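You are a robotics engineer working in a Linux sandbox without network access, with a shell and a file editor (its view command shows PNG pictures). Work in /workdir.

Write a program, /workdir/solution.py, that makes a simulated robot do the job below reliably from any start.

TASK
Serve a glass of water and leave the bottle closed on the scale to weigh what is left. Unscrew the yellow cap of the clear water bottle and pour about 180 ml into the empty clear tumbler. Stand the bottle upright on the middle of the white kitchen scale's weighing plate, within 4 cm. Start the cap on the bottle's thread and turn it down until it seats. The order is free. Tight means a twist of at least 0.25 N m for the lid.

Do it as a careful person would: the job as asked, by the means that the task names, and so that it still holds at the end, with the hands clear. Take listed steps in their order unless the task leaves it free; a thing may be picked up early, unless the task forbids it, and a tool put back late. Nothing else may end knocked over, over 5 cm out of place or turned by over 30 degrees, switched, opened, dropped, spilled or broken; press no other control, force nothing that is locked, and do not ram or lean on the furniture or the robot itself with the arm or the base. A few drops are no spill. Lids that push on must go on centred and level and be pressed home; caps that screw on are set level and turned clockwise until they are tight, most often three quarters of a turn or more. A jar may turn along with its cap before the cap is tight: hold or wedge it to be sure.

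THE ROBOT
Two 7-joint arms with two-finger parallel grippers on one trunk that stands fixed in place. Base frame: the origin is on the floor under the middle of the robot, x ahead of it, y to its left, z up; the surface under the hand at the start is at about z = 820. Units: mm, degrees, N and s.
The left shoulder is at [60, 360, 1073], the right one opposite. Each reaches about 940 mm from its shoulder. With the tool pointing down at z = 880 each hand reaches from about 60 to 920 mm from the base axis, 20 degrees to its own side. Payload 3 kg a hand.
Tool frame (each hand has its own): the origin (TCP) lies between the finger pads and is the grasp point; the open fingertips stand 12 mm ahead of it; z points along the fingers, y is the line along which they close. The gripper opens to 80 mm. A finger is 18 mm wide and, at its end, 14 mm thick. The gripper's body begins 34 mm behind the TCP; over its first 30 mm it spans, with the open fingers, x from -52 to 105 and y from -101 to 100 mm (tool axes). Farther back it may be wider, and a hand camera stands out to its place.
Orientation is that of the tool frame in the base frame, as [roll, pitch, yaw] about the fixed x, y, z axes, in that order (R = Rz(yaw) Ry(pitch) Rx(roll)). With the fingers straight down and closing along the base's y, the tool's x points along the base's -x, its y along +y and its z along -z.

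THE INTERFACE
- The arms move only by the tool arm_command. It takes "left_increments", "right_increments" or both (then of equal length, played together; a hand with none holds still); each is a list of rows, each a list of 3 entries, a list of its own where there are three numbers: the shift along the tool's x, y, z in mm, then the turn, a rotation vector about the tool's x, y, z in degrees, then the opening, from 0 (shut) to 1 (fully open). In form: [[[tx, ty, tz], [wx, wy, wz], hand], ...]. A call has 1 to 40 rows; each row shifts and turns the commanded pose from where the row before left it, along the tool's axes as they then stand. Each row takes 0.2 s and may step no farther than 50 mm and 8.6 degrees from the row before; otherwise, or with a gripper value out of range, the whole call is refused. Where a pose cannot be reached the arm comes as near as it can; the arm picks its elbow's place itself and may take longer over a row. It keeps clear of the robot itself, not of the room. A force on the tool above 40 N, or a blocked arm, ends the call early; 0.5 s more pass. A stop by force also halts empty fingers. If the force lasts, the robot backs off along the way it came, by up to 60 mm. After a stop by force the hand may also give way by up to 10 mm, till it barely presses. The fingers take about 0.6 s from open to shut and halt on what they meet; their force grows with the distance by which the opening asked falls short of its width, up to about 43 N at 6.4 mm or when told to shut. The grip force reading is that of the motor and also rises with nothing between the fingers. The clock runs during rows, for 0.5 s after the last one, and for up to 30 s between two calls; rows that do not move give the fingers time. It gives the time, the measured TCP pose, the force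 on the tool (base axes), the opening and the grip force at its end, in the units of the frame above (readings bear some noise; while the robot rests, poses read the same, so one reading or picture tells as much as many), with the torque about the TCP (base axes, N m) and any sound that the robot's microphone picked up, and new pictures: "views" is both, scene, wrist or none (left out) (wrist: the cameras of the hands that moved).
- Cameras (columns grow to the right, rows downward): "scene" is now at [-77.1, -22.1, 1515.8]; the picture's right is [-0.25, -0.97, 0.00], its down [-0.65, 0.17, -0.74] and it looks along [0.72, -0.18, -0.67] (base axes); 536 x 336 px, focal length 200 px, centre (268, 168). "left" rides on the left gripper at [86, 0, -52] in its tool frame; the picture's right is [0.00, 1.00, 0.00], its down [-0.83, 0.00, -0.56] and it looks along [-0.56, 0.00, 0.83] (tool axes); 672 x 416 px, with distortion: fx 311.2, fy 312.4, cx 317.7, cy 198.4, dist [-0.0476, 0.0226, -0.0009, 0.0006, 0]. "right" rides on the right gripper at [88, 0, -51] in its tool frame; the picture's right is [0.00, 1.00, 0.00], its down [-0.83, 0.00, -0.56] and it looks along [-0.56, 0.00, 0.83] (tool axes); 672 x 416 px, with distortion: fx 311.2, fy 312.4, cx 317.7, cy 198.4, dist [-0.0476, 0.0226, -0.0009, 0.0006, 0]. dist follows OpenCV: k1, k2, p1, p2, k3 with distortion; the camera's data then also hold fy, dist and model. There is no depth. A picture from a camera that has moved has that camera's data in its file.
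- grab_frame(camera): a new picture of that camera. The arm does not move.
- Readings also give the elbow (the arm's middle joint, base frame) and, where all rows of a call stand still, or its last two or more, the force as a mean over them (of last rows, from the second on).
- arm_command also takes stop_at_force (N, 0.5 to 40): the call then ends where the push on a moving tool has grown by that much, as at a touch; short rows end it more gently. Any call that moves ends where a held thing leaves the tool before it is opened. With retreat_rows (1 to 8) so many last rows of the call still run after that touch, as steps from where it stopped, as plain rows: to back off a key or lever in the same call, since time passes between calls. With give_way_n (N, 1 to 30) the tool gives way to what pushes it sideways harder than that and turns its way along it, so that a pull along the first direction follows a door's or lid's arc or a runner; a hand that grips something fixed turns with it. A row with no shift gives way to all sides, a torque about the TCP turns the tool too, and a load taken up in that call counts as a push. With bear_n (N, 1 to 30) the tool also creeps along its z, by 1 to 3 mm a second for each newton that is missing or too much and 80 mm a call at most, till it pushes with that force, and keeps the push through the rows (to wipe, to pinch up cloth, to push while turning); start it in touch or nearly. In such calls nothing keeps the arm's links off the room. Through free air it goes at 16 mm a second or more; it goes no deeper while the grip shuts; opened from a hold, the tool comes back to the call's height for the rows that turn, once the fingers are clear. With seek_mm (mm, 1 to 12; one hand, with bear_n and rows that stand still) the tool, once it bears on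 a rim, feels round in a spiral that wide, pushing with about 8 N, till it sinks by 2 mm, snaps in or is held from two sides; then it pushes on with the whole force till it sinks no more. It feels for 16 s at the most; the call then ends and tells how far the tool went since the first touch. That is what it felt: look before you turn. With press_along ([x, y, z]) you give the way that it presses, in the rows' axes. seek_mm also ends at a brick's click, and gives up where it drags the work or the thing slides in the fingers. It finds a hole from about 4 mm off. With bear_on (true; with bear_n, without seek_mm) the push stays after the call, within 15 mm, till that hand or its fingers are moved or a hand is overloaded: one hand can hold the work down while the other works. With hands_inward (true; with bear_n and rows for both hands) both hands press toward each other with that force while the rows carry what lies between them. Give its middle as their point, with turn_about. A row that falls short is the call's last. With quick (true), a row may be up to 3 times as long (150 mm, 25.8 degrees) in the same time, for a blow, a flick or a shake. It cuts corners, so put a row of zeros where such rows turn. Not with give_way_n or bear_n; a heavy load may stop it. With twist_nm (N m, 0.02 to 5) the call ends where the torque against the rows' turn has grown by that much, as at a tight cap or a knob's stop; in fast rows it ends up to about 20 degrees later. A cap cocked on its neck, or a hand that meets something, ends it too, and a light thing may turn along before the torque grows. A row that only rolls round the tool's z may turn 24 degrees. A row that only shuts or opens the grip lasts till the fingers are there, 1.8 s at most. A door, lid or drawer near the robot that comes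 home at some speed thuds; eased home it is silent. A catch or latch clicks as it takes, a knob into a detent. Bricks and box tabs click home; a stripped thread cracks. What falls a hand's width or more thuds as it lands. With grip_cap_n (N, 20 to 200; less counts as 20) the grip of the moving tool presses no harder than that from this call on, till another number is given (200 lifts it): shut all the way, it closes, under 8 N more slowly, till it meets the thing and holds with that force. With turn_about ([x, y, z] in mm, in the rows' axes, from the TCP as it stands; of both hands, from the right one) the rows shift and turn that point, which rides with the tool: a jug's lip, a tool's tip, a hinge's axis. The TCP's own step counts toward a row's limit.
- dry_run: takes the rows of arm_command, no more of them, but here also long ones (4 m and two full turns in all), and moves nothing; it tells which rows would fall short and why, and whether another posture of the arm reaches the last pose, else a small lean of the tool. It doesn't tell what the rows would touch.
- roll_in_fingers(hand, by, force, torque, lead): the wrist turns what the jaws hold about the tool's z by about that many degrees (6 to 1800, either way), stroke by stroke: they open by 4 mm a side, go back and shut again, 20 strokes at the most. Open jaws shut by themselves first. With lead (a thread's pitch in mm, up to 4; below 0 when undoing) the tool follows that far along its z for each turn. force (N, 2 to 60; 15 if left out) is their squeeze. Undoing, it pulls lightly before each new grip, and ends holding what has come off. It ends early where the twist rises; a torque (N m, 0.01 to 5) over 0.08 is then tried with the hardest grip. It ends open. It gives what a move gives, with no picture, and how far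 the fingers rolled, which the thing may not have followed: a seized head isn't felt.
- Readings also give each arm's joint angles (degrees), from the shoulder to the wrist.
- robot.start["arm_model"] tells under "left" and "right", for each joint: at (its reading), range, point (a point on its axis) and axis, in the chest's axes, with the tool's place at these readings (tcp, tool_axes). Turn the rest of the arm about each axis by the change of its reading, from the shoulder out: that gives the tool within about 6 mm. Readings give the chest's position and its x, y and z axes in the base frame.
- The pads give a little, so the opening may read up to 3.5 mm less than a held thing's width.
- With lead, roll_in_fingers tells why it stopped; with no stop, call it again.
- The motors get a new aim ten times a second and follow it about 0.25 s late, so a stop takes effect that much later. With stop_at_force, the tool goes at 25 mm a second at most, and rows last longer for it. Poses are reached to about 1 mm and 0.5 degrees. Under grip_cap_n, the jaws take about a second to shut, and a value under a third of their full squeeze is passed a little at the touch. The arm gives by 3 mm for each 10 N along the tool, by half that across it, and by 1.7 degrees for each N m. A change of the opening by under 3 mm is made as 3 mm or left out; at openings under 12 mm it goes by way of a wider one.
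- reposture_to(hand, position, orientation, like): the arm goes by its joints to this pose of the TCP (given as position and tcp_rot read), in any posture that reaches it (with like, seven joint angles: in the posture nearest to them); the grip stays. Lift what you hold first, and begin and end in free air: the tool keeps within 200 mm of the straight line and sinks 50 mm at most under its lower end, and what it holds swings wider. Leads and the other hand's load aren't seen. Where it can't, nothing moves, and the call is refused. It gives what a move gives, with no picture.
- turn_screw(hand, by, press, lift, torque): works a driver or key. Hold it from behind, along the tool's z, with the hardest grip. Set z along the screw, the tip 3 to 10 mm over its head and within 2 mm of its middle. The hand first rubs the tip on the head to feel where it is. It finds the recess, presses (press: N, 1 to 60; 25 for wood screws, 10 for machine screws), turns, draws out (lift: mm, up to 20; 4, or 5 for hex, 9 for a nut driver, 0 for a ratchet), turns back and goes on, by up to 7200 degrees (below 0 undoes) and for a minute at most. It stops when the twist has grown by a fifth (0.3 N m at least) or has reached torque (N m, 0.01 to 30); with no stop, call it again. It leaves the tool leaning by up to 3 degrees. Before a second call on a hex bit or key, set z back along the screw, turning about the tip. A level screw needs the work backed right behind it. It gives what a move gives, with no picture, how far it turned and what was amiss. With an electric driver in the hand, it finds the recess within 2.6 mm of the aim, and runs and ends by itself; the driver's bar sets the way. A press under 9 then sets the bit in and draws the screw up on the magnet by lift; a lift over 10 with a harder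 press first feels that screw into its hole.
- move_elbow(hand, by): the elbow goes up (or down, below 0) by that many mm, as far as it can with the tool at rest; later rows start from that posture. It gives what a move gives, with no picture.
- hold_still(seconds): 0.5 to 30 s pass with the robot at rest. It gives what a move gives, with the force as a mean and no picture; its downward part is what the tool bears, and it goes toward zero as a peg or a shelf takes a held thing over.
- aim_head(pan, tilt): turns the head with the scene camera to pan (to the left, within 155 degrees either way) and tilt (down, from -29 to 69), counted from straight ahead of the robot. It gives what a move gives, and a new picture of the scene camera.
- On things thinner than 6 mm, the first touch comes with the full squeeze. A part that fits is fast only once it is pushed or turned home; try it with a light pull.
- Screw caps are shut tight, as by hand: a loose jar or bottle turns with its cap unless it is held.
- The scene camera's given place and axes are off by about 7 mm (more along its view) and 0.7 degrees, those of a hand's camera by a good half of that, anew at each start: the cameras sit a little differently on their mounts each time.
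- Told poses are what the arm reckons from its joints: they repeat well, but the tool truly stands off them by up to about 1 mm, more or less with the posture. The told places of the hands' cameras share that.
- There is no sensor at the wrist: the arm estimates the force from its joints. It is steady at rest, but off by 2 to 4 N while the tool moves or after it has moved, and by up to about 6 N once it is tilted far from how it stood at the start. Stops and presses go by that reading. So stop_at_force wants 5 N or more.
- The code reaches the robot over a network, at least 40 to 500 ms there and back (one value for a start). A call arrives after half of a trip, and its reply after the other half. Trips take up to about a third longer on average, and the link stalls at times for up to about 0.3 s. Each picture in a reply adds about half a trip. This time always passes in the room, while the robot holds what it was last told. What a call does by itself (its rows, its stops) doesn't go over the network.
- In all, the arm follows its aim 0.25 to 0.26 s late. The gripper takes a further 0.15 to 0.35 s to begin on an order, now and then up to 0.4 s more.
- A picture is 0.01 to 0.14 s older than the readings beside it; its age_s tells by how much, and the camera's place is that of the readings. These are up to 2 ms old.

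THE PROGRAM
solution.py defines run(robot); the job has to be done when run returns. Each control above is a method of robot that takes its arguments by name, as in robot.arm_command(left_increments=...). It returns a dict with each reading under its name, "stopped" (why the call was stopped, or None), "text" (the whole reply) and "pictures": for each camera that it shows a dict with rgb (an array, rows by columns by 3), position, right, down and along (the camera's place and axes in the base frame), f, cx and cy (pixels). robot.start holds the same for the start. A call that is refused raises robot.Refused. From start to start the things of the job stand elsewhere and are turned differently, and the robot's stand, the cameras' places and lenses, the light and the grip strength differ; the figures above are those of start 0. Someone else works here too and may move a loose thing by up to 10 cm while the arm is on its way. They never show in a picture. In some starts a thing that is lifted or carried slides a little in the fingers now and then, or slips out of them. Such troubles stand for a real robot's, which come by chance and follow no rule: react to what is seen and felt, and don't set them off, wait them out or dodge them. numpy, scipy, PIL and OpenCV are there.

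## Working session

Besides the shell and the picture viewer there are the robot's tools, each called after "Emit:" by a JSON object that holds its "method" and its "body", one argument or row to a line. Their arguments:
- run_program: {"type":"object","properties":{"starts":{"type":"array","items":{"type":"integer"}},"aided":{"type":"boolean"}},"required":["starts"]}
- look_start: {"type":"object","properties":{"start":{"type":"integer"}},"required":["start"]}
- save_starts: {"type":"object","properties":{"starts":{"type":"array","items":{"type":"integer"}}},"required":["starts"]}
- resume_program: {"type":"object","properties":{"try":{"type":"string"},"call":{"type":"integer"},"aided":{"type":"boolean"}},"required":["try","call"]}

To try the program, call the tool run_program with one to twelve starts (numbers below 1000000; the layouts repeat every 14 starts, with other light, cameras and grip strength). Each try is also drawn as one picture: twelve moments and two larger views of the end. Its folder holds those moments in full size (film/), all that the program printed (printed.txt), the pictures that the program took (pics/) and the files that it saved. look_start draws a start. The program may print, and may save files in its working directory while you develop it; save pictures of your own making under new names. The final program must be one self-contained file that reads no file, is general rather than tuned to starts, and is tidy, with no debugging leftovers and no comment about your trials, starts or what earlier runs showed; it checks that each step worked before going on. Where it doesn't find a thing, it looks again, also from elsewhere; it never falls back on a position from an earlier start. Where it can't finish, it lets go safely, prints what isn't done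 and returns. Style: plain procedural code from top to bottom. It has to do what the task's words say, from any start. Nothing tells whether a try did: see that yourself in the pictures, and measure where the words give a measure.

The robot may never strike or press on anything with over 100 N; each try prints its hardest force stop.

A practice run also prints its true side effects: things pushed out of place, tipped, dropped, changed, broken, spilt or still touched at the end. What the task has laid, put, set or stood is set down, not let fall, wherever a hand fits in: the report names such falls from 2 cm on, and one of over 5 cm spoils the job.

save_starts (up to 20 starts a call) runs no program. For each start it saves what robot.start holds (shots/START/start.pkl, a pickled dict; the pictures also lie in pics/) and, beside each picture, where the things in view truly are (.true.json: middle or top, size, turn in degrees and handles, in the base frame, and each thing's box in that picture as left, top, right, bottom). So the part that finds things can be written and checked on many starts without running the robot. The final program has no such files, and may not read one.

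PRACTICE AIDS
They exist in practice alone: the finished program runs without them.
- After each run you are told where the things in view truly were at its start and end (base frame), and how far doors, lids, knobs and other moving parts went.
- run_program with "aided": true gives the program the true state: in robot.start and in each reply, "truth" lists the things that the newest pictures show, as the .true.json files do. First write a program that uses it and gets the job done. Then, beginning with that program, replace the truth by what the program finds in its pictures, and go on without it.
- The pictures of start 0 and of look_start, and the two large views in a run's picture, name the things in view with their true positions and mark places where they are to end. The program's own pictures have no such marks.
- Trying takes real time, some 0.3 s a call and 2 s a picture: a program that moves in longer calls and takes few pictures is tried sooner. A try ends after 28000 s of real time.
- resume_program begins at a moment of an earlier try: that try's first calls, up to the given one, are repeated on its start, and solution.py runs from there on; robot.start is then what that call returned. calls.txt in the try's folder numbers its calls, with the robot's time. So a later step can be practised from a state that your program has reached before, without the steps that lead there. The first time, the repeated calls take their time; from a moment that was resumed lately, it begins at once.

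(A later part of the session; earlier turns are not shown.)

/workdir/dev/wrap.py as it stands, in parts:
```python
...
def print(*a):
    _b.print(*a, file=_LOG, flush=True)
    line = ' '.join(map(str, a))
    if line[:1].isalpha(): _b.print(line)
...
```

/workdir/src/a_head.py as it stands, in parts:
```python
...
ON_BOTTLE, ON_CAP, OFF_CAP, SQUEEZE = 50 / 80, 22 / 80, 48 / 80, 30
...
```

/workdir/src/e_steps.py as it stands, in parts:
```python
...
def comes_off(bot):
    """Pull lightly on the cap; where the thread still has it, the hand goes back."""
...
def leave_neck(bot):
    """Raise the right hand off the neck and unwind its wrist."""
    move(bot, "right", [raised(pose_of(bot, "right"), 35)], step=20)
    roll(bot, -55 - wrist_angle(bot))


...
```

Emit:
{"method": "run_program", "body": {
  "starts": [731245,58213,904417,3391,276058,649902,12770,480633,999331,87126,350019,515544]
}}

```text
start 731245: the program ran to its end; ended at 201 s after 145 calls; force stops 0; side effects: none; picture: runs/030_start731245/film.png
truly, at the start (base frame, mm): water bottle middle [678.0, 178.0, 926.0], turned 90.0 degrees; tumbler middle [865.0, 21.0, 866.0], turned -113.0 degrees; kitchen scale pan top [747.0, -130.0, 838.0], turned -90.0 degrees; lid middle [678.0, 178.0, 1030.0], turned 90.0 degrees; kitchen scale tare button middle [643.0, -185.0, 839.0], slid to -0.0 (shut 0.0, open 2.0); kitchen scale middle [729.0, -130.0, 829.0], turned -90.0 degrees; sponge middle [679.0, 370.0, 836.0]
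truly, at the end (base frame, mm): water bottle middle [745.0, -130.0, 944.0], turned 65.0 degrees; tumbler middle [865.0, 21.0, 866.0], turned -113.0 degrees; kitchen scale pan top [747.0, -130.0, 838.0], turned -90.0 degrees; kitchen scale tare button middle [643.0, -185.0, 839.0], slid to -0.0 (shut 0.0, open 2.0); lid middle [745.0, -130.0, 1048.0], turned 90.0 degrees; kitchen scale middle [729.0, -130.0, 829.0], turned -90.0 degrees; top chest drawer middle [718.0, 150.0, 696.0], slid to 0.0 (shut 0.0, open 343.0)
truly, parts that move: kitchen scale tare button slides from 0 (shut) to 2 (open) mm: -0 at the start, -0 to -0 on the way, -0 at the end; top chest drawer slides from 0 (shut) to 343 (open) mm: 0 at the start, 0 to 0 on the way, 0 at the end; spray bottle trigger turns from 0 (shut) to 20 (open) degrees: -0 at the start, -0 to -0 on the way, -0 at the end; second chest drawer slides from 0 (shut) to 343 (open) mm: 0 at the start, 0 to 0 on the way, 0 at the end
The glass holds 179 ml.
The closed bottle weighs 248 g.
Done.

start 58213: the program ran to its end; ended at 196 s after 177 calls; force stops 0; side effects: none; picture: runs/030_start58213/film.png
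truly, at the start (base frame, mm): water bottle middle [821.0, 265.0, 926.0], turned -37.0 degrees; tumbler middle [885.0, 2.0, 866.0], turned -163.0 degrees; kitchen scale pan top [747.0, -230.0, 838.0], turned -90.0 degrees; lid middle [821.0, 265.0, 1030.0], turned -37.0 degrees; kitchen scale tare button middle [643.0, -285.0, 839.0], slid to -0.0 (shut 0.0, open 2.0); spray bottle trigger middle [867.0, 421.0, 1045.0], turned to -0.0 degrees (shut 0.0, open 20.0); kitchen scale middle [729.0, -230.0, 829.0], turned -90.0 degrees; sponge middle [679.0, 270.0, 836.0]; spray bottle middle [849.0, 390.0, 955.0], turned -120.0 degrees
truly, at the end (base frame, mm): water bottle middle [747.0, -231.0, 944.0], turned -89.0 degrees; tumbler middle [885.0, 2.0, 866.0], turned -163.0 degrees; kitchen scale pan top [747.0, -230.0, 838.0], turned -90.0 degrees; lid middle [747.0, -231.0, 1048.0], turned -38.0 degrees; kitchen scale tare button middle [643.0, -285.0, 839.0], slid to -0.0 (shut 0.0, open 2.0); kitchen scale middle [729.0, -230.0, 829.0], turned -90.0 degrees; top chest drawer middle [718.0, 50.0, 696.0], slid to 0.0 (shut 0.0, open 343.0)
truly, parts that move: kitchen scale tare button slides from 0 (shut) to 2 (open) mm: -0 at the start, -0 to -0 on the way, -0 at the end; spray bottle trigger turns from 0 (shut) to 20 (open) degrees: -0 at the start, -0 to -0 on the way, -0 at the end; top chest drawer slides from 0 (shut) to 343 (open) mm: 0 at the start, 0 to 0 on the way, 0 at the end; second chest drawer slides from 0 (shut) to 343 (open) mm: 0 at the start, 0 to 0 on the way, 0 at the end
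The bottle slipped out of the fingers; looking for it.
The glass holds 181 ml.
The closed bottle weighs 246 g.
Done.

start 904417: the program ran to its end; ended at 195 s after 149 calls; force stops 0; side effects: none; picture: runs/030_start904417/film.png
truly, at the start (base frame, mm): water bottle middle [749.0, 194.0, 926.0], turned 120.0 degrees; tumbler middle [804.0, -12.0, 866.0], turned -111.0 degrees; kitchen scale pan top [747.0, -180.0, 838.0], turned -90.0 degrees; lid middle [749.0, 194.0, 1030.0], turned 120.0 degrees; kitchen scale tare button middle [643.0, -235.0, 839.0], slid to -0.0 (shut 0.0, open 2.0); spray bottle trigger middle [868.0, 471.0, 1045.0], turned to -0.0 degrees (shut 0.0, open 20.0); kitchen scale middle [729.0, -180.0, 829.0], turned -90.0 degrees; sponge middle [679.0, 320.0, 836.0]; spray bottle middle [849.0, 440.0, 955.0], turned -120.0 degrees
truly, at the end (base frame, mm): water bottle middle [748.0, -186.0, 944.0], turned 93.0 degrees; tumbler middle [804.0, -12.0, 866.0], turned -111.0 degrees; kitchen scale pan top [747.0, -180.0, 838.0], turned -90.0 degrees; kitchen scale tare button middle [643.0, -235.0, 839.0], slid to -0.0 (shut 0.0, open 2.0); lid middle [748.0, -186.0, 1048.0], turned 118.0 degrees; kitchen scale middle [729.0, -180.0, 829.0], turned -90.0 degrees; top chest drawer middle [718.0, 100.0, 696.0], slid to 0.0 (shut 0.0, open 343.0)
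truly, parts that move: kitchen scale tare button slides from 0 (shut) to 2 (open) mm: -0 at the start, -0 to -0 on the way, -0 at the end; spray bottle trigger turns from 0 (shut) to 20 (open) degrees: -0 at the start, -0 to -0 on the way, -0 at the end; top chest drawer slides from 0 (shut) to 343 (open) mm: 0 at the start, 0 to 0 on the way, 0 at the end; second chest drawer slides from 0 (shut) to 343 (open) mm: 0 at the start, 0 to 0 on the way, 0 at the end
The glass holds 173 ml.
The closed bottle weighs 254 g.
Done.

start 3391: the program ran to its end; ended at 228 s after 160 calls; force stops 0; side effects: none; picture: runs/030_start3391/film.png
truly, at the start (base frame, mm): water bottle middle [749.0, 194.0, 926.0], turned 120.0 degrees; tumbler middle [804.0, -12.0, 866.0], turned -111.0 degrees; kitchen scale pan top [747.0, -180.0, 838.0], turned -90.0 degrees; lid middle [749.0, 194.0, 1030.0], turned 120.0 degrees; sponge middle [679.0, 320.0, 836.0]; spray bottle trigger middle [868.0, 471.0, 1045.0], turned to -0.0 degrees (shut 0.0, open 20.0); kitchen scale tare button middle [643.0, -235.0, 839.0], slid to -0.0 (shut 0.0, open 2.0); kitchen scale middle [729.0, -180.0, 829.0], turned -90.0 degrees; spray bottle middle [849.0, 440.0, 955.0], turned -120.0 degrees
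truly, at the end (base frame, mm): water bottle middle [748.0, -180.0, 944.0], turned 93.0 degrees; tumbler middle [804.0, -12.0, 866.0], turned -111.0 degrees; kitchen scale pan top [747.0, -180.0, 838.0], turned -90.0 degrees; lid middle [748.0, -180.0, 1048.0], turned 132.0 degrees; kitchen scale tare button middle [643.0, -235.0, 839.0], slid to -0.0 (shut 0.0, open 2.0); kitchen scale middle [729.0, -180.0, 829.0], turned -90.0 degrees; top chest drawer middle [718.0, 100.0, 696.0], slid to 0.0 (shut 0.0, open 343.0)
truly, parts that move: spray bottle trigger turns from 0 (shut) to 20 (open) degrees: -0 at the start, -0 to -0 on the way, -0 at the end; kitchen scale tare button slides from 0 (shut) to 2 (open) mm: -0 at the start, -0 to -0 on the way, -0 at the end; top chest drawer slides from 0 (shut) to 343 (open) mm: 0 at the start, 0 to 0 on the way, 0 at the end; second chest drawer slides from 0 (shut) to 343 (open) mm: 0 at the start, 0 to 0 on the way, 0 at the end
The glass holds 185 ml.
The closed bottle weighs 242 g.
Done.

start 276058: the program ran to its end; ended at 243 s after 165 calls; force stops 0; side effects: none; picture: runs/030_start276058/film.png
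truly, at the start (base frame, mm): water bottle middle [654.0, 185.0, 926.0], turned -79.0 degrees; tumbler middle [786.0, 119.0, 866.0], turned 108.0 degrees; kitchen scale pan top [747.0, -180.0, 838.0], turned -90.0 degrees; lid middle [654.0, 185.0, 1030.0], turned -79.0 degrees; kitchen scale tare button middle [643.0, -235.0, 839.0], slid to -0.0 (shut 0.0, open 2.0); kitchen scale middle [729.0, -180.0, 829.0], turned -90.0 degrees; sponge middle [679.0, 320.0, 836.0]; spray bottle trigger middle [868.0, 471.0, 1045.0], turned to -0.0 degrees (shut 0.0, open 20.0)
truly, at the end (base frame, mm): water bottle middle [747.0, -177.0, 944.0], turned -110.0 degrees; tumbler middle [786.0, 119.0, 866.0], turned 108.0 degrees; kitchen scale pan top [747.0, -180.0, 838.0], turned -90.0 degrees; lid middle [747.0, -177.0, 1048.0], turned -62.0 degrees; kitchen scale tare button middle [643.0, -235.0, 839.0], slid to -0.0 (shut 0.0, open 2.0); kitchen scale middle [729.0, -180.0, 829.0], turned -90.0 degrees; top chest drawer middle [718.0, 100.0, 696.0], slid to 0.0 (shut 0.0, open 343.0)
truly, parts that move: kitchen scale tare button slides from 0 (shut) to 2 (open) mm: -0 at the start, -0 to -0 on the way, -0 at the end; spray bottle trigger turns from 0 (shut) to 20 (open) degrees: -0 at the start, -0 to -0 on the way, -0 at the end; top chest drawer slides from 0 (shut) to 343 (open) mm: 0 at the start, 0 to 0 on the way, 0 at the end; second chest drawer slides from 0 (shut) to 343 (open) mm: 0 at the start, 0 to 0 on the way, 0 at the end
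The bottle slipped out of the fingers; looking for it.
The glass holds 185 ml.
The closed bottle weighs 242 g.
Done.

start 649902: the program ran to its end; ended at 192 s after 145 calls; force stops 0; side effects: none; picture: runs/030_start649902/film.png
truly, at the start (base frame, mm): water bottle middle [789.0, 122.0, 926.0], turned 20.0 degrees; tumbler middle [648.0, -13.0, 866.0], turned -97.0 degrees; kitchen scale pan top [747.0, -180.0, 838.0], turned -90.0 degrees; kitchen scale tare button middle [643.0, -235.0, 839.0], slid to -0.0 (shut 0.0, open 2.0); kitchen scale middle [729.0, -180.0, 829.0], turned -90.0 degrees; lid middle [789.0, 122.0, 1030.0], turned 20.0 degrees; sponge middle [679.0, 320.0, 836.0]; spray bottle trigger middle [867.0, 472.0, 1045.0], turned to -0.0 degrees (shut 0.0, open 20.0)
truly, at the end (base frame, mm): water bottle middle [751.0, -183.0, 944.0], turned -4.0 degrees; tumbler middle [648.0, -13.0, 866.0], turned -97.0 degrees; kitchen scale pan top [747.0, -180.0, 838.0], turned -90.0 degrees; kitchen scale tare button middle [643.0, -235.0, 839.0], slid to -0.0 (shut 0.0, open 2.0); lid middle [751.0, -183.0, 1048.0], turned 42.0 degrees; kitchen scale middle [729.0, -180.0, 829.0], turned -90.0 degrees; top chest drawer middle [718.0, 100.0, 696.0], slid to 0.0 (shut 0.0, open 343.0)
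truly, parts that move: kitchen scale tare button slides from 0 (shut) to 2 (open) mm: -0 at the start, -0 to -0 on the way, -0 at the end; spray bottle trigger turns from 0 (shut) to 20 (open) degrees: -0 at the start, -0 to -0 on the way, -0 at the end; top chest drawer slides from 0 (shut) to 343 (open) mm: 0 at the start, 0 to 0 on the way, 0 at the end; second chest drawer slides from 0 (shut) to 343 (open) mm: 0 at the start, 0 to 0 on the way, 0 at the end
The glass holds 178 ml.
The closed bottle weighs 249 g.
Done.

start 12770: the program ran to its end; ended at 206 s after 166 calls; force stops 0; side effects: none; picture: runs/030_start12770/film.png
truly, at the start (base frame, mm): water bottle middle [756.0, 176.0, 926.0], turned 115.0 degrees; tumbler middle [798.0, 52.0, 866.0], turned 144.0 degrees; kitchen scale pan top [747.0, -180.0, 838.0], turned -90.0 degrees; lid middle [756.0, 176.0, 1030.0], turned 115.0 degrees; kitchen scale tare button middle [643.0, -235.0, 839.0], slid to -0.0 (shut 0.0, open 2.0)
truly, at the end (base frame, mm): water bottle middle [746.0, -189.0, 944.0], turned 93.0 degrees; tumbler middle [798.0, 52.0, 866.0], turned 144.0 degrees; kitchen scale pan top [747.0, -180.0, 838.0], turned -90.0 degrees; kitchen scale tare button middle [643.0, -235.0, 839.0], slid to -0.0 (shut 0.0, open 2.0); lid middle [746.0, -189.0, 1048.0], turned 116.0 degrees; kitchen scale middle [729.0, -180.0, 829.0], turned -90.0 degrees; top chest drawer middle [718.0, 100.0, 696.0], slid to 0.0 (shut 0.0, open 343.0)
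truly, parts that move: kitchen scale tare button slides from 0 (shut) to 2 (open) mm: -0 at the start, -0 to -0 on the way, -0 at the end; spray bottle trigger turns from 0 (shut) to 20 (open) degrees: -0 at the start, -0 to -0 on the way, -0 at the end; top chest drawer slides from 0 (shut) to 343 (open) mm: 0 at the start, 0 to 0 on the way, 0 at the end; second chest drawer slides from 0 (shut) to 343 (open) mm: 0 at the start, 0 to 0 on the way, 0 at the end
The bottle slipped out of the fingers; looking for it.
The glass holds 171 ml.
The closed bottle weighs 256 g.
Done.

start 480633: the program ran to its end; ended at 182 s after 151 calls; force stops 0; side effects: none; picture: runs/030_start480633/film.png
truly, at the start (base frame, mm): water bottle middle [770.0, 82.0, 926.0], turned -169.0 degrees; tumbler middle [823.0, 190.0, 866.0], turned 113.0 degrees; kitchen scale pan top [747.0, -230.0, 838.0], turned -90.0 degrees; lid middle [770.0, 82.0, 1030.0], turned -169.0 degrees; sponge middle [679.0, 270.0, 836.0]; spray bottle middle [849.0, 390.0, 955.0], turned -120.0 degrees; kitchen scale tare button middle [643.0, -285.0, 839.0], slid to -0.0 (shut 0.0, open 2.0)
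truly, at the end (base frame, mm): water bottle middle [750.0, -234.0, 944.0], turned 170.0 degrees; tumbler middle [823.0, 190.0, 866.0], turned 113.0 degrees; kitchen scale pan top [747.0, -230.0, 838.0], turned -90.0 degrees; lid middle [750.0, -234.0, 1048.0], turned -153.0 degrees; kitchen scale tare button middle [643.0, -285.0, 839.0], slid to -0.0 (shut 0.0, open 2.0); kitchen scale middle [729.0, -230.0, 829.0], turned -90.0 degrees; top chest drawer middle [718.0, 50.0, 696.0], slid to 0.0 (shut 0.0, open 343.0)
truly, parts that move: kitchen scale tare button slides from 0 (shut) to 2 (open) mm: -0 at the start, -0 to -0 on the way, -0 at the end; spray bottle trigger turns from 0 (shut) to 20 (open) degrees: -0 at the start, -0 to -0 on the way, -0 at the end; top chest drawer slides from 0 (shut) to 343 (open) mm: 0 at the start, 0 to 0 on the way, 0 at the end; second chest drawer slides from 0 (shut) to 343 (open) mm: 0 at the start, 0 to 0 on the way, 0 at the end
The glass holds 176 ml.
The closed bottle weighs 251 g.
Done.

start 999331: the program ran to its end; ended at 174 s after 145 calls; force stops 0; side effects: none; picture: runs/030_start999331/film.png
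truly, at the start (base frame, mm): water bottle middle [678.0, 178.0, 926.0], turned 90.0 degrees; tumbler middle [865.0, 21.0, 866.0], turned -113.0 degrees; kitchen scale pan top [747.0, -130.0, 838.0], turned -90.0 degrees; lid middle [678.0, 178.0, 1030.0], turned 90.0 degrees; kitchen scale tare button middle [643.0, -185.0, 839.0], slid to -0.0 (shut 0.0, open 2.0); spray bottle trigger middle [868.0, 521.0, 1045.0], turned to -0.0 degrees (shut 0.0, open 20.0); kitchen scale middle [729.0, -130.0, 829.0], turned -90.0 degrees; sponge middle [679.0, 370.0, 836.0]; spray bottle middle [849.0, 490.0, 955.0], turned -120.0 degrees
truly, at the end (base frame, mm): water bottle middle [749.0, -128.0, 944.0], turned 66.0 degrees; tumbler middle [865.0, 21.0, 866.0], turned -113.0 degrees; kitchen scale pan top [747.0, -130.0, 838.0], turned -90.0 degrees; lid middle [749.0, -128.0, 1048.0], turned 94.0 degrees; kitchen scale tare button middle [643.0, -185.0, 839.0], slid to -0.0 (shut 0.0, open 2.0); kitchen scale middle [729.0, -130.0, 829.0], turned -90.0 degrees; top chest drawer middle [718.0, 150.0, 696.0], slid to 0.0 (shut 0.0, open 343.0)
truly, parts that move: kitchen scale tare button slides from 0 (shut) to 2 (open) mm: -0 at the start, -0 to -0 on the way, -0 at the end; spray bottle trigger turns from 0 (shut) to 20 (open) degrees: -0 at the start, -0 to -0 on the way, -0 at the end; top chest drawer slides from 0 (shut) to 343 (open) mm: 0 at the start, 0 to 0 on the way, 0 at the end; second chest drawer slides from 0 (shut) to 343 (open) mm: 0 at the start, 0 to 0 on the way, 0 at the end
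The glass holds 173 ml.
The closed bottle weighs 254 g.
Done.

start 87126: the program ran to its end; ended at 170 s after 147 calls; force stops 0; side effects: none; picture: runs/030_start87126/film.png
truly, at the start (base frame, mm): water bottle middle [716.0, 173.0, 926.0], turned -29.0 degrees; tumbler middle [735.0, 40.0, 866.0], turned -167.0 degrees; kitchen scale pan top [747.0, -180.0, 838.0], turned -90.0 degrees; lid middle [716.0, 173.0, 1030.0], turned -29.0 degrees; sponge middle [679.0, 320.0, 836.0]; kitchen scale tare button middle [643.0, -235.0, 839.0], slid to -0.0 (shut 0.0, open 2.0)
truly, at the end (base frame, mm): water bottle middle [749.0, -175.0, 944.0], turned -56.0 degrees; tumbler middle [735.0, 40.0, 866.0], turned -167.0 degrees; kitchen scale pan top [747.0, -180.0, 838.0], turned -90.0 degrees; lid middle [749.0, -175.0, 1048.0], turned -17.0 degrees; kitchen scale tare button middle [643.0, -235.0, 839.0], slid to -0.0 (shut 0.0, open 2.0); kitchen scale middle [729.0, -180.0, 829.0], turned -90.0 degrees; top chest drawer middle [718.0, 100.0, 696.0], slid to 0.0 (shut 0.0, open 343.0)
truly, parts that move: kitchen scale tare button slides from 0 (shut) to 2 (open) mm: -0 at the start, -0 to -0 on the way, -0 at the end; spray bottle trigger turns from 0 (shut) to 20 (open) degrees: -0 at the start, -0 to -0 on the way, -0 at the end; top chest drawer slides from 0 (shut) to 343 (open) mm: 0 at the start, 0 to 0 on the way, 0 at the end; second chest drawer slides from 0 (shut) to 343 (open) mm: 0 at the start, 0 to 0 on the way, 0 at the end
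The glass holds 180 ml.
The closed bottle weighs 247 g.
Done.

start 350019: the program ran to its end; ended at 168 s after 137 calls; force stops 0; side effects: water is still touched; picture: runs/030_start350019/film.png
truly, at the start (base frame, mm): water bottle middle [706.0, 152.0, 926.0], turned 69.0 degrees; tumbler middle [837.0, 129.0, 866.0], turned -110.0 degrees; kitchen scale pan top [747.0, -130.0, 838.0], turned -90.0 degrees; lid middle [706.0, 152.0, 1030.0], turned 69.0 degrees; kitchen scale tare button middle [643.0, -185.0, 839.0], slid to -0.0 (shut 0.0, open 2.0); kitchen scale middle [729.0, -130.0, 829.0], turned -90.0 degrees
truly, at the end (base frame, mm): water bottle middle [751.0, -125.0, 947.0], turned 38.0 degrees; tumbler middle [837.0, 129.0, 866.0], turned -110.0 degrees; kitchen scale middle [729.0, -130.0, 829.0], turned -90.0 degrees; lid middle [753.0, -126.0, 1052.0], turned 172.0 degrees; kitchen scale tare button middle [643.0, -185.0, 839.0], slid to -0.0 (shut 0.0, open 2.0); top chest drawer middle [718.0, 150.0, 696.0], slid to 0.0 (shut 0.0, open 343.0)
truly, parts that move: kitchen scale tare button slides from 0 (shut) to 2 (open) mm: -0 at the start, -0 to -0 on the way, -0 at the end; top chest drawer slides from 0 (shut) to 343 (open) mm: 0 at the start, 0 to 0 on the way, 0 at the end; spray bottle trigger turns from 0 (shut) to 20 (open) degrees: -0 at the start, -0 to -0 on the way, -0 at the end; second chest drawer slides from 0 (shut) to 343 (open) mm: 0 at the start, 0 to 0 on the way, 0 at the end
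The glass holds 177 ml.
Stopped: the right hand did not get where it should (None).
While letting go: the bottle did not come to stand.
Not done: closing the bottle; leaving it on the middle of the scale.

start 515544: the program ran to its end; ended at 184 s after 145 calls; force stops 0; side effects: none; picture: runs/030_start515544/film.png
truly, at the start (base frame, mm): water bottle middle [789.0, 122.0, 926.0], turned 20.0 degrees; tumbler middle [648.0, -13.0, 866.0], turned -97.0 degrees; kitchen scale pan top [747.0, -180.0, 838.0], turned -90.0 degrees; kitchen scale tare button middle [643.0, -235.0, 839.0], slid to -0.0 (shut 0.0, open 2.0); lid middle [789.0, 122.0, 1030.0], turned 20.0 degrees; kitchen scale middle [729.0, -180.0, 829.0], turned -90.0 degrees; sponge middle [679.0, 320.0, 836.0]
truly, at the end (base frame, mm): water bottle middle [751.0, -176.0, 944.0], turned -3.0 degrees; tumbler middle [648.0, -13.0, 866.0], turned -97.0 degrees; kitchen scale pan top [747.0, -180.0, 838.0], turned -90.0 degrees; kitchen scale tare button middle [643.0, -235.0, 839.0], slid to -0.0 (shut 0.0, open 2.0); lid middle [751.0, -176.0, 1048.0], turned 36.0 degrees; kitchen scale middle [729.0, -180.0, 829.0], turned -90.0 degrees; top chest drawer middle [718.0, 100.0, 696.0], slid to 0.0 (shut 0.0, open 343.0)
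truly, parts that move: kitchen scale tare button slides from 0 (shut) to 2 (open) mm: -0 at the start, -0 to -0 on the way, -0 at the end; spray bottle trigger turns from 0 (shut) to 20 (open) degrees: -0 at the start, -0 to -0 on the way, -0 at the end; top chest drawer slides from 0 (shut) to 343 (open) mm: 0 at the start, 0 to 0 on the way, 0 at the end; second chest drawer slides from 0 (shut) to 343 (open) mm: 0 at the start, 0 to 0 on the way, 0 at the end
The glass holds 178 ml.
The closed bottle weighs 249 g.
Done.
```

View /workdir/runs/030_start350019/film.png

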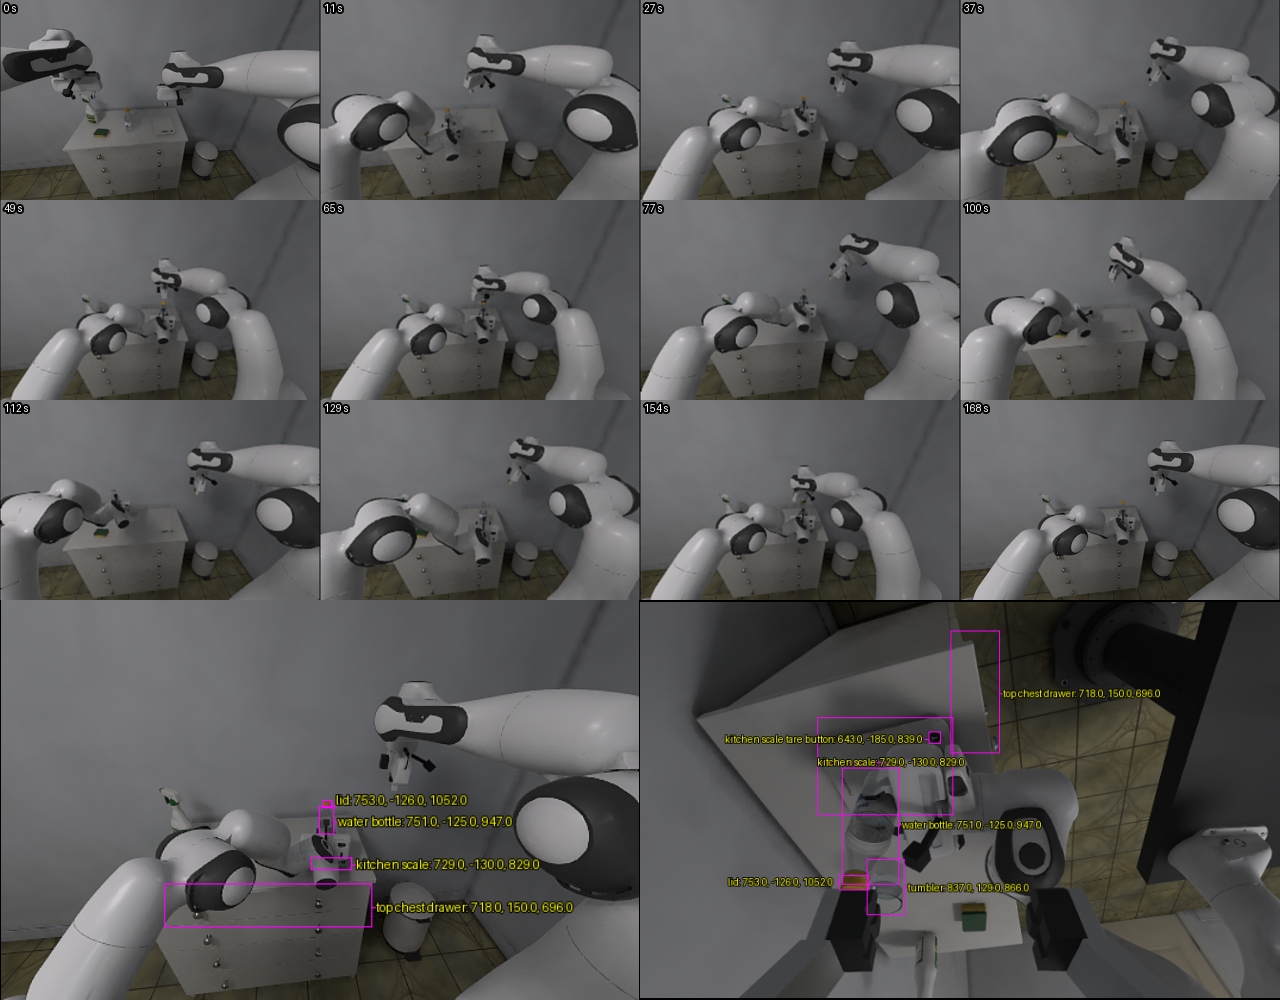

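```bash
cd /workdir; tail -45 runs/030_start350019/calls.txt | cut -c1-260; ls runs/030_start350019/pics | tail -30; ls dev src; cat dev/mk.sh dev/final.sh dev/exp.sh
```

```text
93 112.9 s dry_run
94 115.9 s arm_command
95 116.0 s dry_run
96 116.2 s grab_frame
97 117.8 s arm_command
98 122.1 s arm_command
99 123.4 s arm_command
100 124.4 s arm_command
101 124.6 s dry_run
102 126.6 s arm_command
103 126.8 s grab_frame
104 128.0 s arm_command
105 129.4 s arm_command
106 129.6 s dry_run
107 129.7 s grab_frame
108 130.0 s grab_frame
109 130.5 s grab_frame
110 131.1 s dry_run
111 132.6 s arm_command
112 132.7 s grab_frame
113 133.9 s arm_command
114 134.1 s grab_frame
115 134.4 s grab_frame
116 135.8 s arm_command
117 137.0 s arm_command
118 138.9 s arm_command
119 141.1 s arm_command
120 141.2 s grab_frame
121 144.0 s arm_command
122 144.2 s grab_frame
123 144.4 s grab_frame
124 145.7 s arm_command
125 148.3 s arm_command
126 149.2 s arm_command
127 154.2 s arm_command
128 156.4 s arm_command
129 157.5 s arm_command
130 158.6 s arm_command
131 159.4 s arm_command
132 160.5 s arm_command
133 161.6 s arm_command
134 162.6 s arm_command
135 162.8 s dry_run
136 164.8 s arm_command
137 167.8 s arm_command
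090_right.json
090_right.png
094_right.json
094_right.png
099_right.json
099_right.png
111_right.json
111_right.png
115_right.json
115_right.png
123_right.json
123_right.png
128_right.json
128_right.png
129_left.json
129_left.png
130_left.json
130_left.png
133_left.json
133_left.png
135_left.json
135_left.png
136_right.json
136_right.png
142_right.json
142_right.png
144_right.json
144_right.png
145_right.json
145_right.png
dev:
D.pkl
base.py
cam.py
data.py
e1.py
e10.py
e2.py
e3.py
e4.py
e5.py
e6.py
e7.py
e8.py
e9.py
ed.py
exp.sh
final.sh
kin.py
lib0.py
log.sh
mk.sh
more_digits.py
pp.sh
show.py
sum.sh
t1.py
t10.py
t11.py
t12.py
t13.py
t14.py
t15.py
t16.py
t17.py
t18.py
t19.py
t2.py
t20.py
t21.py
t3.py
t30.py
t31.py
t32.py
t33.py
t34.py
t4.py
t5.py
t6.py
t7.py
t8.py
t9.py
t_glass.py
vis0.py
wrap.py
x1.py
x_giveup.py
x_moved.py
x_serv.py

src:
a_head.py
b_vision.py
c_motion.py
d_plan.py
e_steps.py
#!/bin/bash
cd /workdir; cat src/[a-e]_*.py dev/wrap.py > solution.py
#!/bin/bash
cd /workdir; cat src/[a-e]_*.py | grep -v '# debug$' | python -c "import sys; print(sys.stdin.read().rstrip())" > solution.py
#!/bin/bash
cd /workdir; cat src/[a-e]_*.py $1 dev/wrap.py > solution.py
```

```bash
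cd /workdir; cp solution.py dev/final_v1.py; cat dev/wrap.py dev/log.sh dev/sum.sh; grep -n "# debug" src/*.py; cat dev/x_giveup.py
```

```text
import time as _time
np.set_printoptions(precision=1, suppress=True, linewidth=200)
TRUTH = {}; JOINTS = False
import builtins as _b
_LOG = open('log.txt', 'w'); _SHORT = []
def print(*a):
    _b.print(*a, file=_LOG, flush=True)
    line = ' '.join(map(str, a))
    if line[:1].isalpha(): _b.print(line)
class Logged:
    def __init__(s, robot):
        s.r = robot; s.start = robot.start; s.Refused = robot.Refused; s.n = 0; s.w0 = _time.time(); s.truth(robot.start)
    def truth(s, r):
        t = r.get('truth') or []
        t = t.get('things', t) if isinstance(t, dict) else t
        for o in t:
            v = (o.get('centre') or o.get('top'), o.get('yaw'), o.get('tilt'))
            if o['name'] in ('water bottle', 'tumbler', 'lid', 'kitchen scale pan', 'spray bottle', 'sponge') and TRUTH.get(o['name']) != v:
                print('      TRUE', o['name'], *v)
            TRUTH[o['name']] = v
    def __getattr__(s, name):
        f = getattr(s.r, name)
        def call(**k):
            r = f(**k); s.n += 1
            hand = k.get('hand') or k.get('camera') or ('left' if 'left_increments' in k else 'right')
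            rows = k.get(hand + '_increments')
            opt = {a: b for a, b in k.items() if not a.endswith('increments') and a not in ('hand', 'camera', 'position', 'orientation', 'like')}
            line = '%3d %s %s %s %s' % (s.n, name.replace('arm_command', 'arm'), hand[0].upper(), len(rows) if rows else '', opt or '')
            if hand + '_position' in r:
                line += ' t%.1f w%d p%s e%s F%s M%s g%s q7 %s' % (r['t'], _time.time() - s.w0, r[hand + '_position'], r[hand + '_tcp_rot'], r[hand + '_contact_force'], r[hand + '_ft_torque'], [r['left_gripper_width'], r['right_gripper_width']], r[hand + '_joint angles'][6])
            if JOINTS and hand + '_position' in r: line += ' Q%s E%s' % (r[hand + '_joint angles'], r[hand + '_elbow'])
            print(line.replace(', ', ' '))
            if r.get('stopped'): print('      STOP', r['stopped'][:150])
            if name != 'grab_frame':
                ex = [l for l in r['text'].split('\n') if l and not l.startswith(('left_', 'right_', 't:', 'chest', 'head', 'left joints', 'right joints', 'stopped'))]
                if ex: print('      TEXT', ' | '.join(ex)[:400])
            s.truth(r)
            return r
        return call
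_run = run
def run(robot):
    _run(Logged(robot))
#!/bin/bash
cd /workdir; f=$(find runs/$1 -name log.txt | head -1); f=${f:-runs/$1/printed.txt}; grep -v -E "TEXT every row|dry_run" $f | sed 's/STOP stopped in/STOP/; s/the commanded pose.*//' | cut -c1-${2:-200}
#!/bin/bash
# usage: sum.sh runnumber [pattern]
cd /workdir; for d in runs/$1_*; do f=$(find $d -name log.txt | head -1); f=${f:-$d/printed.txt}; echo "== $d: $(grep -E "^[A-Z]|${2:-TILT|TOUCH|SEEN cap|OFF}" $f | cut -c1-100 | sed 's/^ *//' | sed -E 's/([0-9]\.[0-9])[0-9]+/\1/g' | tr '\n' ';' | sed 's/  */ /g')"; done
src/b_vision.py:199:        print("   OCR", np.argmax(scores, 1), (100 * np.sort(scores, 1)[:, :-3:-1]).round().tolist())  # debug
src/d_plan.py:67:            print("   CHOSE", result, round(gap, 1))  # debug
src/e_steps.py:18:        print("   SEEN", what, found)  # debug
src/e_steps.py:61:    print("   SEEN glass too", glass)  # debug
src/e_steps.py:73:    print("   SEEN bottle", foot)  # debug
src/e_steps.py:95:    print("   SEEN", seen.bottle, seen.glass, plate_middle(seen), seen.spray)  # debug
src/e_steps.py:211:    print("   OFF", apart(seen.bottle, plate_middle(seen)))  # debug
src/e_steps.py:225:    print("   WEIGHT", grams)  # debug
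src/e_steps.py:276:            print("   TILT", np.degrees(np.arccos(pose_of(bot, "left")[1][2, 0])).round(2), "asked", last)  # debug
src/e_steps.py:313:        print("   SEEN neck", first, second)  # debug
src/e_steps.py:345:        print("   SEEN cap", place)  # debug
src/e_steps.py:386:        print("   TOUCH", pose_of(bot, "right")[0][2] - seat[0][2])  # debug
src/e_steps.py:389:            print("   TOUCH seek", pose_of(bot, "right")[0][2] - seat[0][2])  # debug
src/e_steps.py:471:    print("   MOUNT", {h: m.round(2).tolist() for h, m in bot.mount.items()})  # debug


_orig_run = run
def run(robot):
    g = globals()
    import os
    try: n = int(os.getcwd().split('start')[-1])
    except Exception: n = None
    _modes = ['air', 'thread', 'neck', 'tilt', 'closedair', 'tight', 'slid']
    key = [round(v) for v in robot.start['right_position']]
    rng = np.random.default_rng(int(robot.start['pictures']['scene']['rgb'].astype(int).sum()))
    mode = _modes[rng.integers(len(_modes))] if n is None else _modes[n % len(_modes)]
    print('MODE', mode, n, os.getcwd())
    def fail(*a, **k): raise Trouble('test')
    def once(name, cond, after=False):
        old = g[name]
        def f(*a, **k):
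            if cond(*a, **k):
                g[name] = old
                if after: old(*a, **k)
                fail()
            return old(*a, **k)
        g[name] = f
    if mode == 'air': once('stand_on_scale', lambda bot, seen: seen.open)
    if mode == 'closedair': once('set_down', lambda *a: True)
    if mode == 'thread': once('comes_off', lambda *a: True)
    if mode == 'neck': once('feel', lambda bot, hand, goal, force, step=3: step == 2, True)
    if mode == 'tilt': once('search', lambda bot, find, target, what: what == 'glass' and pose_of(bot, 'left')[1][2, 0] < 0.8)
    if mode == 'tight': once('start_cap', lambda *a: True, True)
    if mode == 'slid':
        old = g['take_bottle']; todo = [121.0, 130.0]
        def t(bot, seen, grips):
            if grips[0] == POUR_GRIP and todo: grips = (todo.pop(),)
            return old(bot, seen, grips)
        g['take_bottle'] = t
    _orig_run(robot)
```

```bash
cd /workdir; dev/mk.sh; wc -l solution.py
```

```text
1043 solution.py
```

Emit:
{"method": "run_program", "body": {
  "starts": [350019]
}}

```text
start 350019: the program ran to its end; ended at 180 s after 149 calls; force stops 0; side effects: none; picture: runs/031_start350019/film.png
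truly, at the start (base frame, mm): water bottle middle [706.0, 152.0, 926.0], turned 69.0 degrees; tumbler middle [837.0, 129.0, 866.0], turned -110.0 degrees; kitchen scale pan top [747.0, -130.0, 838.0], turned -90.0 degrees; lid middle [706.0, 152.0, 1030.0], turned 69.0 degrees; kitchen scale tare button middle [643.0, -185.0, 839.0], slid to -0.0 (shut 0.0, open 2.0); kitchen scale middle [729.0, -130.0, 829.0], turned -90.0 degrees
truly, at the end (base frame, mm): water bottle middle [745.0, -117.0, 944.0], turned 57.0 degrees; tumbler middle [837.0, 129.0, 866.0], turned -110.0 degrees; kitchen scale pan top [747.0, -130.0, 838.0], turned -90.0 degrees; lid middle [745.0, -117.0, 1048.0], turned 84.0 degrees; kitchen scale tare button middle [643.0, -185.0, 839.0], slid to -0.0 (shut 0.0, open 2.0); kitchen scale middle [729.0, -130.0, 829.0], turned -90.0 degrees; top chest drawer middle [718.0, 150.0, 696.0], slid to 0.0 (shut 0.0, open 343.0)
truly, parts that move: kitchen scale tare button slides from 0 (shut) to 2 (open) mm: -0 at the start, -0 to -0 on the way, -0 at the end; top chest drawer slides from 0 (shut) to 343 (open) mm: 0 at the start, 0 to 0 on the way, 0 at the end; spray bottle trigger turns from 0 (shut) to 20 (open) degrees: -0 at the start, -0 to -0 on the way, -0 at the end; second chest drawer slides from 0 (shut) to 343 (open) mm: 0 at the start, 0 to 0 on the way, 0 at the end
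The glass holds 182 ml.
The closed bottle weighs 245 g.
Done.
```

Emit:
{"method": "resume_program", "body": {
  "try": "030_start350019",
  "call": 127
}}

```text
start 350019: the program crashed; ended at 154 s after 0 calls; force stops 0; side effects: water is still touched; water/cap is still touched; picture: runs/032_start350019/film.png
truly, at the start (base frame, mm): water bottle middle [706.0, 152.0, 926.0], turned 69.0 degrees; tumbler middle [837.0, 129.0, 866.0], turned -110.0 degrees; kitchen scale pan top [747.0, -130.0, 838.0], turned -90.0 degrees; lid middle [706.0, 152.0, 1030.0], turned 69.0 degrees; kitchen scale tare button middle [643.0, -185.0, 839.0], slid to -0.0 (shut 0.0, open 2.0); kitchen scale middle [729.0, -130.0, 829.0], turned -90.0 degrees
truly, at the end (base frame, mm): water bottle middle [749.0, -126.0, 945.0], turned 38.0 degrees; tumbler middle [837.0, 129.0, 866.0], turned -110.0 degrees; kitchen scale pan top [747.0, -130.0, 838.0], turned -90.0 degrees; lid middle [749.0, -125.0, 1049.0], turned 172.0 degrees; kitchen scale middle [729.0, -130.0, 829.0], turned -90.0 degrees; kitchen scale tare button middle [643.0, -185.0, 839.0], slid to -0.0 (shut 0.0, open 2.0); top chest drawer middle [718.0, 150.0, 696.0], slid to 0.0 (shut 0.0, open 343.0)
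truly, parts that move: kitchen scale tare button slides from 0 (shut) to 2 (open) mm: -0 at the start, -0 to -0 on the way, -0 at the end; top chest drawer slides from 0 (shut) to 343 (open) mm: 0 at the start, 0 to 0 on the way, 0 at the end; second chest drawer slides from 0 (shut) to 343 (open) mm: 0 at the start, 0 to 0 on the way, 0 at the end
Traceback (most recent call last):
  File "solution.py", line 1043, in run
    _run(Logged(robot))
    ~~~~^^^^^^^^^^^^^^^
  File "solution.py", line 974, in run
    bot.mount = {hand: mounting_error(robot.start["pictures"][hand], pose_of(bot, hand)) for hand in SHOULDER}
                                      ~~~~~~~~~~~~~~~~~~~~~~~^^^^^^
KeyError: 'left'
```

```bash
cd /workdir; dev/log.sh 031_start350019 230 | tail -42; ls runs/030_start350019; cat runs/030_start350019/pics/145_right.json | head -40
```

```text
119 arm L 3  t139.0 w321 p[737.4 -116.7 932.3] e[-147.6 -89.5 -39.5] F[-2.6 0.7 -1.9] M[-0.27 -0.46 -0.05] g[79.9 30.6] q7 -32.1
120 arm L 1 {'grip_cap_n': 30} t140.9 w324 p[737.4 -116.7 932.4] e[-138.9 -89.4 -48.2] F[-2.4 -0.5 -1.6] M[-0.19 -0.44 0.03] g[60.9 30.6] q7 -32.2
121 arm R 7  t142.9 w328 p[741.1 -116.7 1097.5] e[-179.5 0.4 -151.5] F[-0.2 -0.7 -0.7] M[0.13 -0.13 0.03] g[60.9 30.6] q7 -10.2
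122 grab_frame R  
123 arm R 9  t145.9 w336 p[740.8 -116.2 1097.4] e[179.9 -0.1 28.1] F[0.0 -0.3 -0.9] M[0.0 -0.17 0.0] g[60.9 30.6] q7 -183.3
124 grab_frame R  
   SEEN neck [ 744.3 -115.   838. ] [ 743.3 -116.3  838. ]
125 grab_frame R  
   SEEN cap [-1.6  0.  -1.8]
126 arm R 1  t147.3 w340 p[743.4 -116.7 1068.4] e[-180.0 -0.2 28.0] F[-0.7 0.5 0.0] M[-0.08 -0.31 0.04] g[60.9 30.6] q7 -183.0
127 arm R 11 {'stop_at_force': 6} t149.9 w345 p[743.9 -116.4 1055.1] e[-180.0 -0.1 28.0] F[-0.8 -0.6 0.3] M[0.08 -0.44 0.07] g[60.5 30.6] q7 -182.8
      STOP row 10 (right hand): the force on the tool changed by as much as was asked; 
   TOUCH 4.930867122280233
128 arm R 1  t150.8 w347 p[743.9 -116.4 1055.1] e[-180.0 -0.1 28.0] F[-1.1 -0.6 -0.2] M[0.09 -0.46 0.07] g[60.5 30.6] q7 -182.8
129 arm R 22 {'twist_nm': 0.5 'turn_about': [0.3406963394953535 0.0 -1.830867122280258]} t155.8 w358 p[743.9 -115.9 1053.1] e[-179.6 0.0 -142.3] F[0.1 -1.9 2.5] M[0.16 -0.11 0.06] g[60.9 30.6] q7 -19.3
130 arm R 5 {'stop_at_force': 8} t157.4 w361 p[744.1 -116.0 1055.4] e[-179.5 -0.1 -142.1] F[0.4 -1.1 -2.6] M[0.01 -0.31 -0.08] g[60.9 30.6] q7 -19.4
      STOP row 5 (right hand): the force on the tool changed by as much as was asked; 
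131 arm R 1  t158.3 w363 p[743.8 -116.1 1054.5] e[-179.9 0.0 -142.1] F[1.9 -1.2 0.7] M[-0.08 -0.41 -0.02] g[60.5 30.6] q7 -19.5
132 arm R 31 {'twist_nm': 0.45 'turn_about': [0.3406963394953535 0.0 -1.830867122280258]} t164.5 w374 p[743.7 -116.2 1054.1] e[-180.0 0.0 121.1] F[-0.8 0.4 -1.3] M[0.16 -0.2 -0.02] g[60.5 30.6] q7 73.3
      STOP row 26 (right hand): the torque grew by the amount asked; 
133 arm R 10 {'twist_nm': 0.42 'turn_about': [0.3406963394953535 0.0 -1.830867122280258]} t165.7 w376 p[743.9 -116.3 1053.3] e[-179.9 0.0 119.7] F[-0.1 0.7 -1.6] M[-0.06 -0.19 -0.04] g[60.5 30.6] q7 74.6
      STOP row 3 (right hand): the torque grew by the amount asked; 
134 arm R 1 {'grip_cap_n': 200} t166.9 w378 p[744.0 -116.2 1053.2] e[-179.9 0.0 119.7] F[-0.4 0.7 -1.1] M[-0.08 -0.19 -0.04] g[60.5 47.6] q7 74.6
135 arm R 2  t168.0 w380 p[744.3 -116.3 1088.5] e[-179.9 0.0 119.7] F[-0.5 0.6 -1.7] M[-0.13 -0.1 0.04] g[60.5 47.6] q7 75.0
136 arm R 6  t169.9 w383 p[744.1 -116.0 1088.3] e[-179.8 -0.3 -109.7] F[0.3 1.3 -1.1] M[-0.08 -0.14 0.02] g[60.5 47.6] q7 -50.0
138 arm R 7  t172.1 w386 p[595.3 -313.7 1213.2] e[179.9 3.9 -103.7] F[-0.5 -0.5 -1.1] M[0.14 -0.35 -0.03] g[60.5 47.6] q7 -73.1
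139 arm L 1 {'grip_cap_n': 30} t173.4 w388 p[738.1 -116.5 934.3] e[-163.6 -89.6 -25.0] F[-0.8 0.7 -3.0] M[-0.03 -0.51 -0.17] g[79.6 47.6] q7 -30.6
140 arm L 2  t174.5 w389 p[713.0 -113.4 933.9] e[-163.0 -89.6 -25.7] F[-0.2 -0.5 -3.0] M[0.02 -0.41 0.07] g[79.6 47.6] q7 -29.2
142 arm R 3  t176.0 w390 p[696.5 -289.1 1239.7] e[-180.0 18.8 -105.2] F[0.3 0.2 -0.7] M[0.06 -0.21 -0.14] g[79.6 47.6] q7 -76.0
143 grab_frame R  
   SEEN bottle [ 745.1 -117.4  838. ]
144 arm L 2  t177.5 w392 p[678.2 -108.0 933.6] e[-164.9 -89.6 -23.8] F[-0.1 -0.5 -1.7] M[0.19 -0.36 0.13] g[79.6 47.6] q7 -27.5
145 arm L 4  t179.0 w394 p[564.8 -90.0 992.5] e[-72.0 -90.0 -116.3] F[-1.1 -0.1 -1.5] M[0.07 -0.36 0.03] g[79.6 47.6] q7 -27.9
147 grab_frame R  
   SEEN bottle [ 745.2 -117.5  838. ]
148 grab_frame L  
   OFF 10.062560316229671
149 grab_frame L  
   OCR [2 4 5] [[95.0, 65.0], [96.0, 48.0], [95.0, 72.0]]
   WEIGHT 245
The closed bottle weighs 245 g.
Done.
calls.txt
film
film.png
pics
printed.txt
solution.py
{"position": [822.4, -87.0, 1149.0], "right": [0.4615, -0.8871, 0.0006], "down": [-0.735, -0.382, 0.5603], "along": [-0.4968, -0.2591, -0.8283], "f": 311.2, "cx": 317.7, "cy": 198.4, "fy": 312.4, "dist": [-0.0476, 0.0226, -0.0009, 0.0006, 0], "model": "radial", "age_s": 0.034}
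```

```bash
cd /workdir; cat > dev/x_probe.py <<'EOF'


def run(robot):
    bot = SimpleNamespace(robot=robot, now=robot.start, opening={"left": ON_BOTTLE, "right": ON_CAP})
    def show():
        n = bot.now
        print("   STATE", {k: n[k] for k in n if k.startswith(("left_", "right_"))})
    show()
    print("   TEXT0", robot.start["text"][-900:].replace("\n", " | "))
    r = comes_off(bot); print("   comes_off", r); show()
    if r:
        try:
            leave_neck(bot)
        except Trouble as t:
            print("   TROUBLE", t)
        show()
EOF
dev/exp.sh dev/x_probe.py
```

```text
(no output)
```

Emit:
{"method": "resume_program", "body": {
  "try": "030_start350019",
  "call": 127
}}

```text
start 350019: the program ran to its end; ended at 159 s after 3 calls; force stops 0; side effects: water is still touched; water/cap is still touched; picture: runs/033_start350019/film.png
truly, at the start (base frame, mm): water bottle middle [706.0, 152.0, 926.0], turned 69.0 degrees; tumbler middle [837.0, 129.0, 866.0], turned -110.0 degrees; kitchen scale pan top [747.0, -130.0, 838.0], turned -90.0 degrees; lid middle [706.0, 152.0, 1030.0], turned 69.0 degrees; kitchen scale tare button middle [643.0, -185.0, 839.0], slid to -0.0 (shut 0.0, open 2.0); kitchen scale middle [729.0, -130.0, 829.0], turned -90.0 degrees
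truly, at the end (base frame, mm): water bottle middle [748.0, -126.0, 991.0], turned 38.0 degrees; tumbler middle [837.0, 129.0, 866.0], turned -110.0 degrees; lid middle [748.0, -125.0, 1096.0], turned -154.0 degrees; kitchen scale middle [729.0, -130.0, 829.0], turned -90.0 degrees; top chest drawer middle [718.0, 150.0, 696.0], slid to 0.0 (shut 0.0, open 343.0)
truly, parts that move: kitchen scale tare button slides from 0 (shut) to 2 (open) mm: -0 at the start, -0 to -0 on the way, -0 at the end; top chest drawer slides from 0 (shut) to 343 (open) mm: 0 at the start, 0 to 0 on the way, 0 at the end
```

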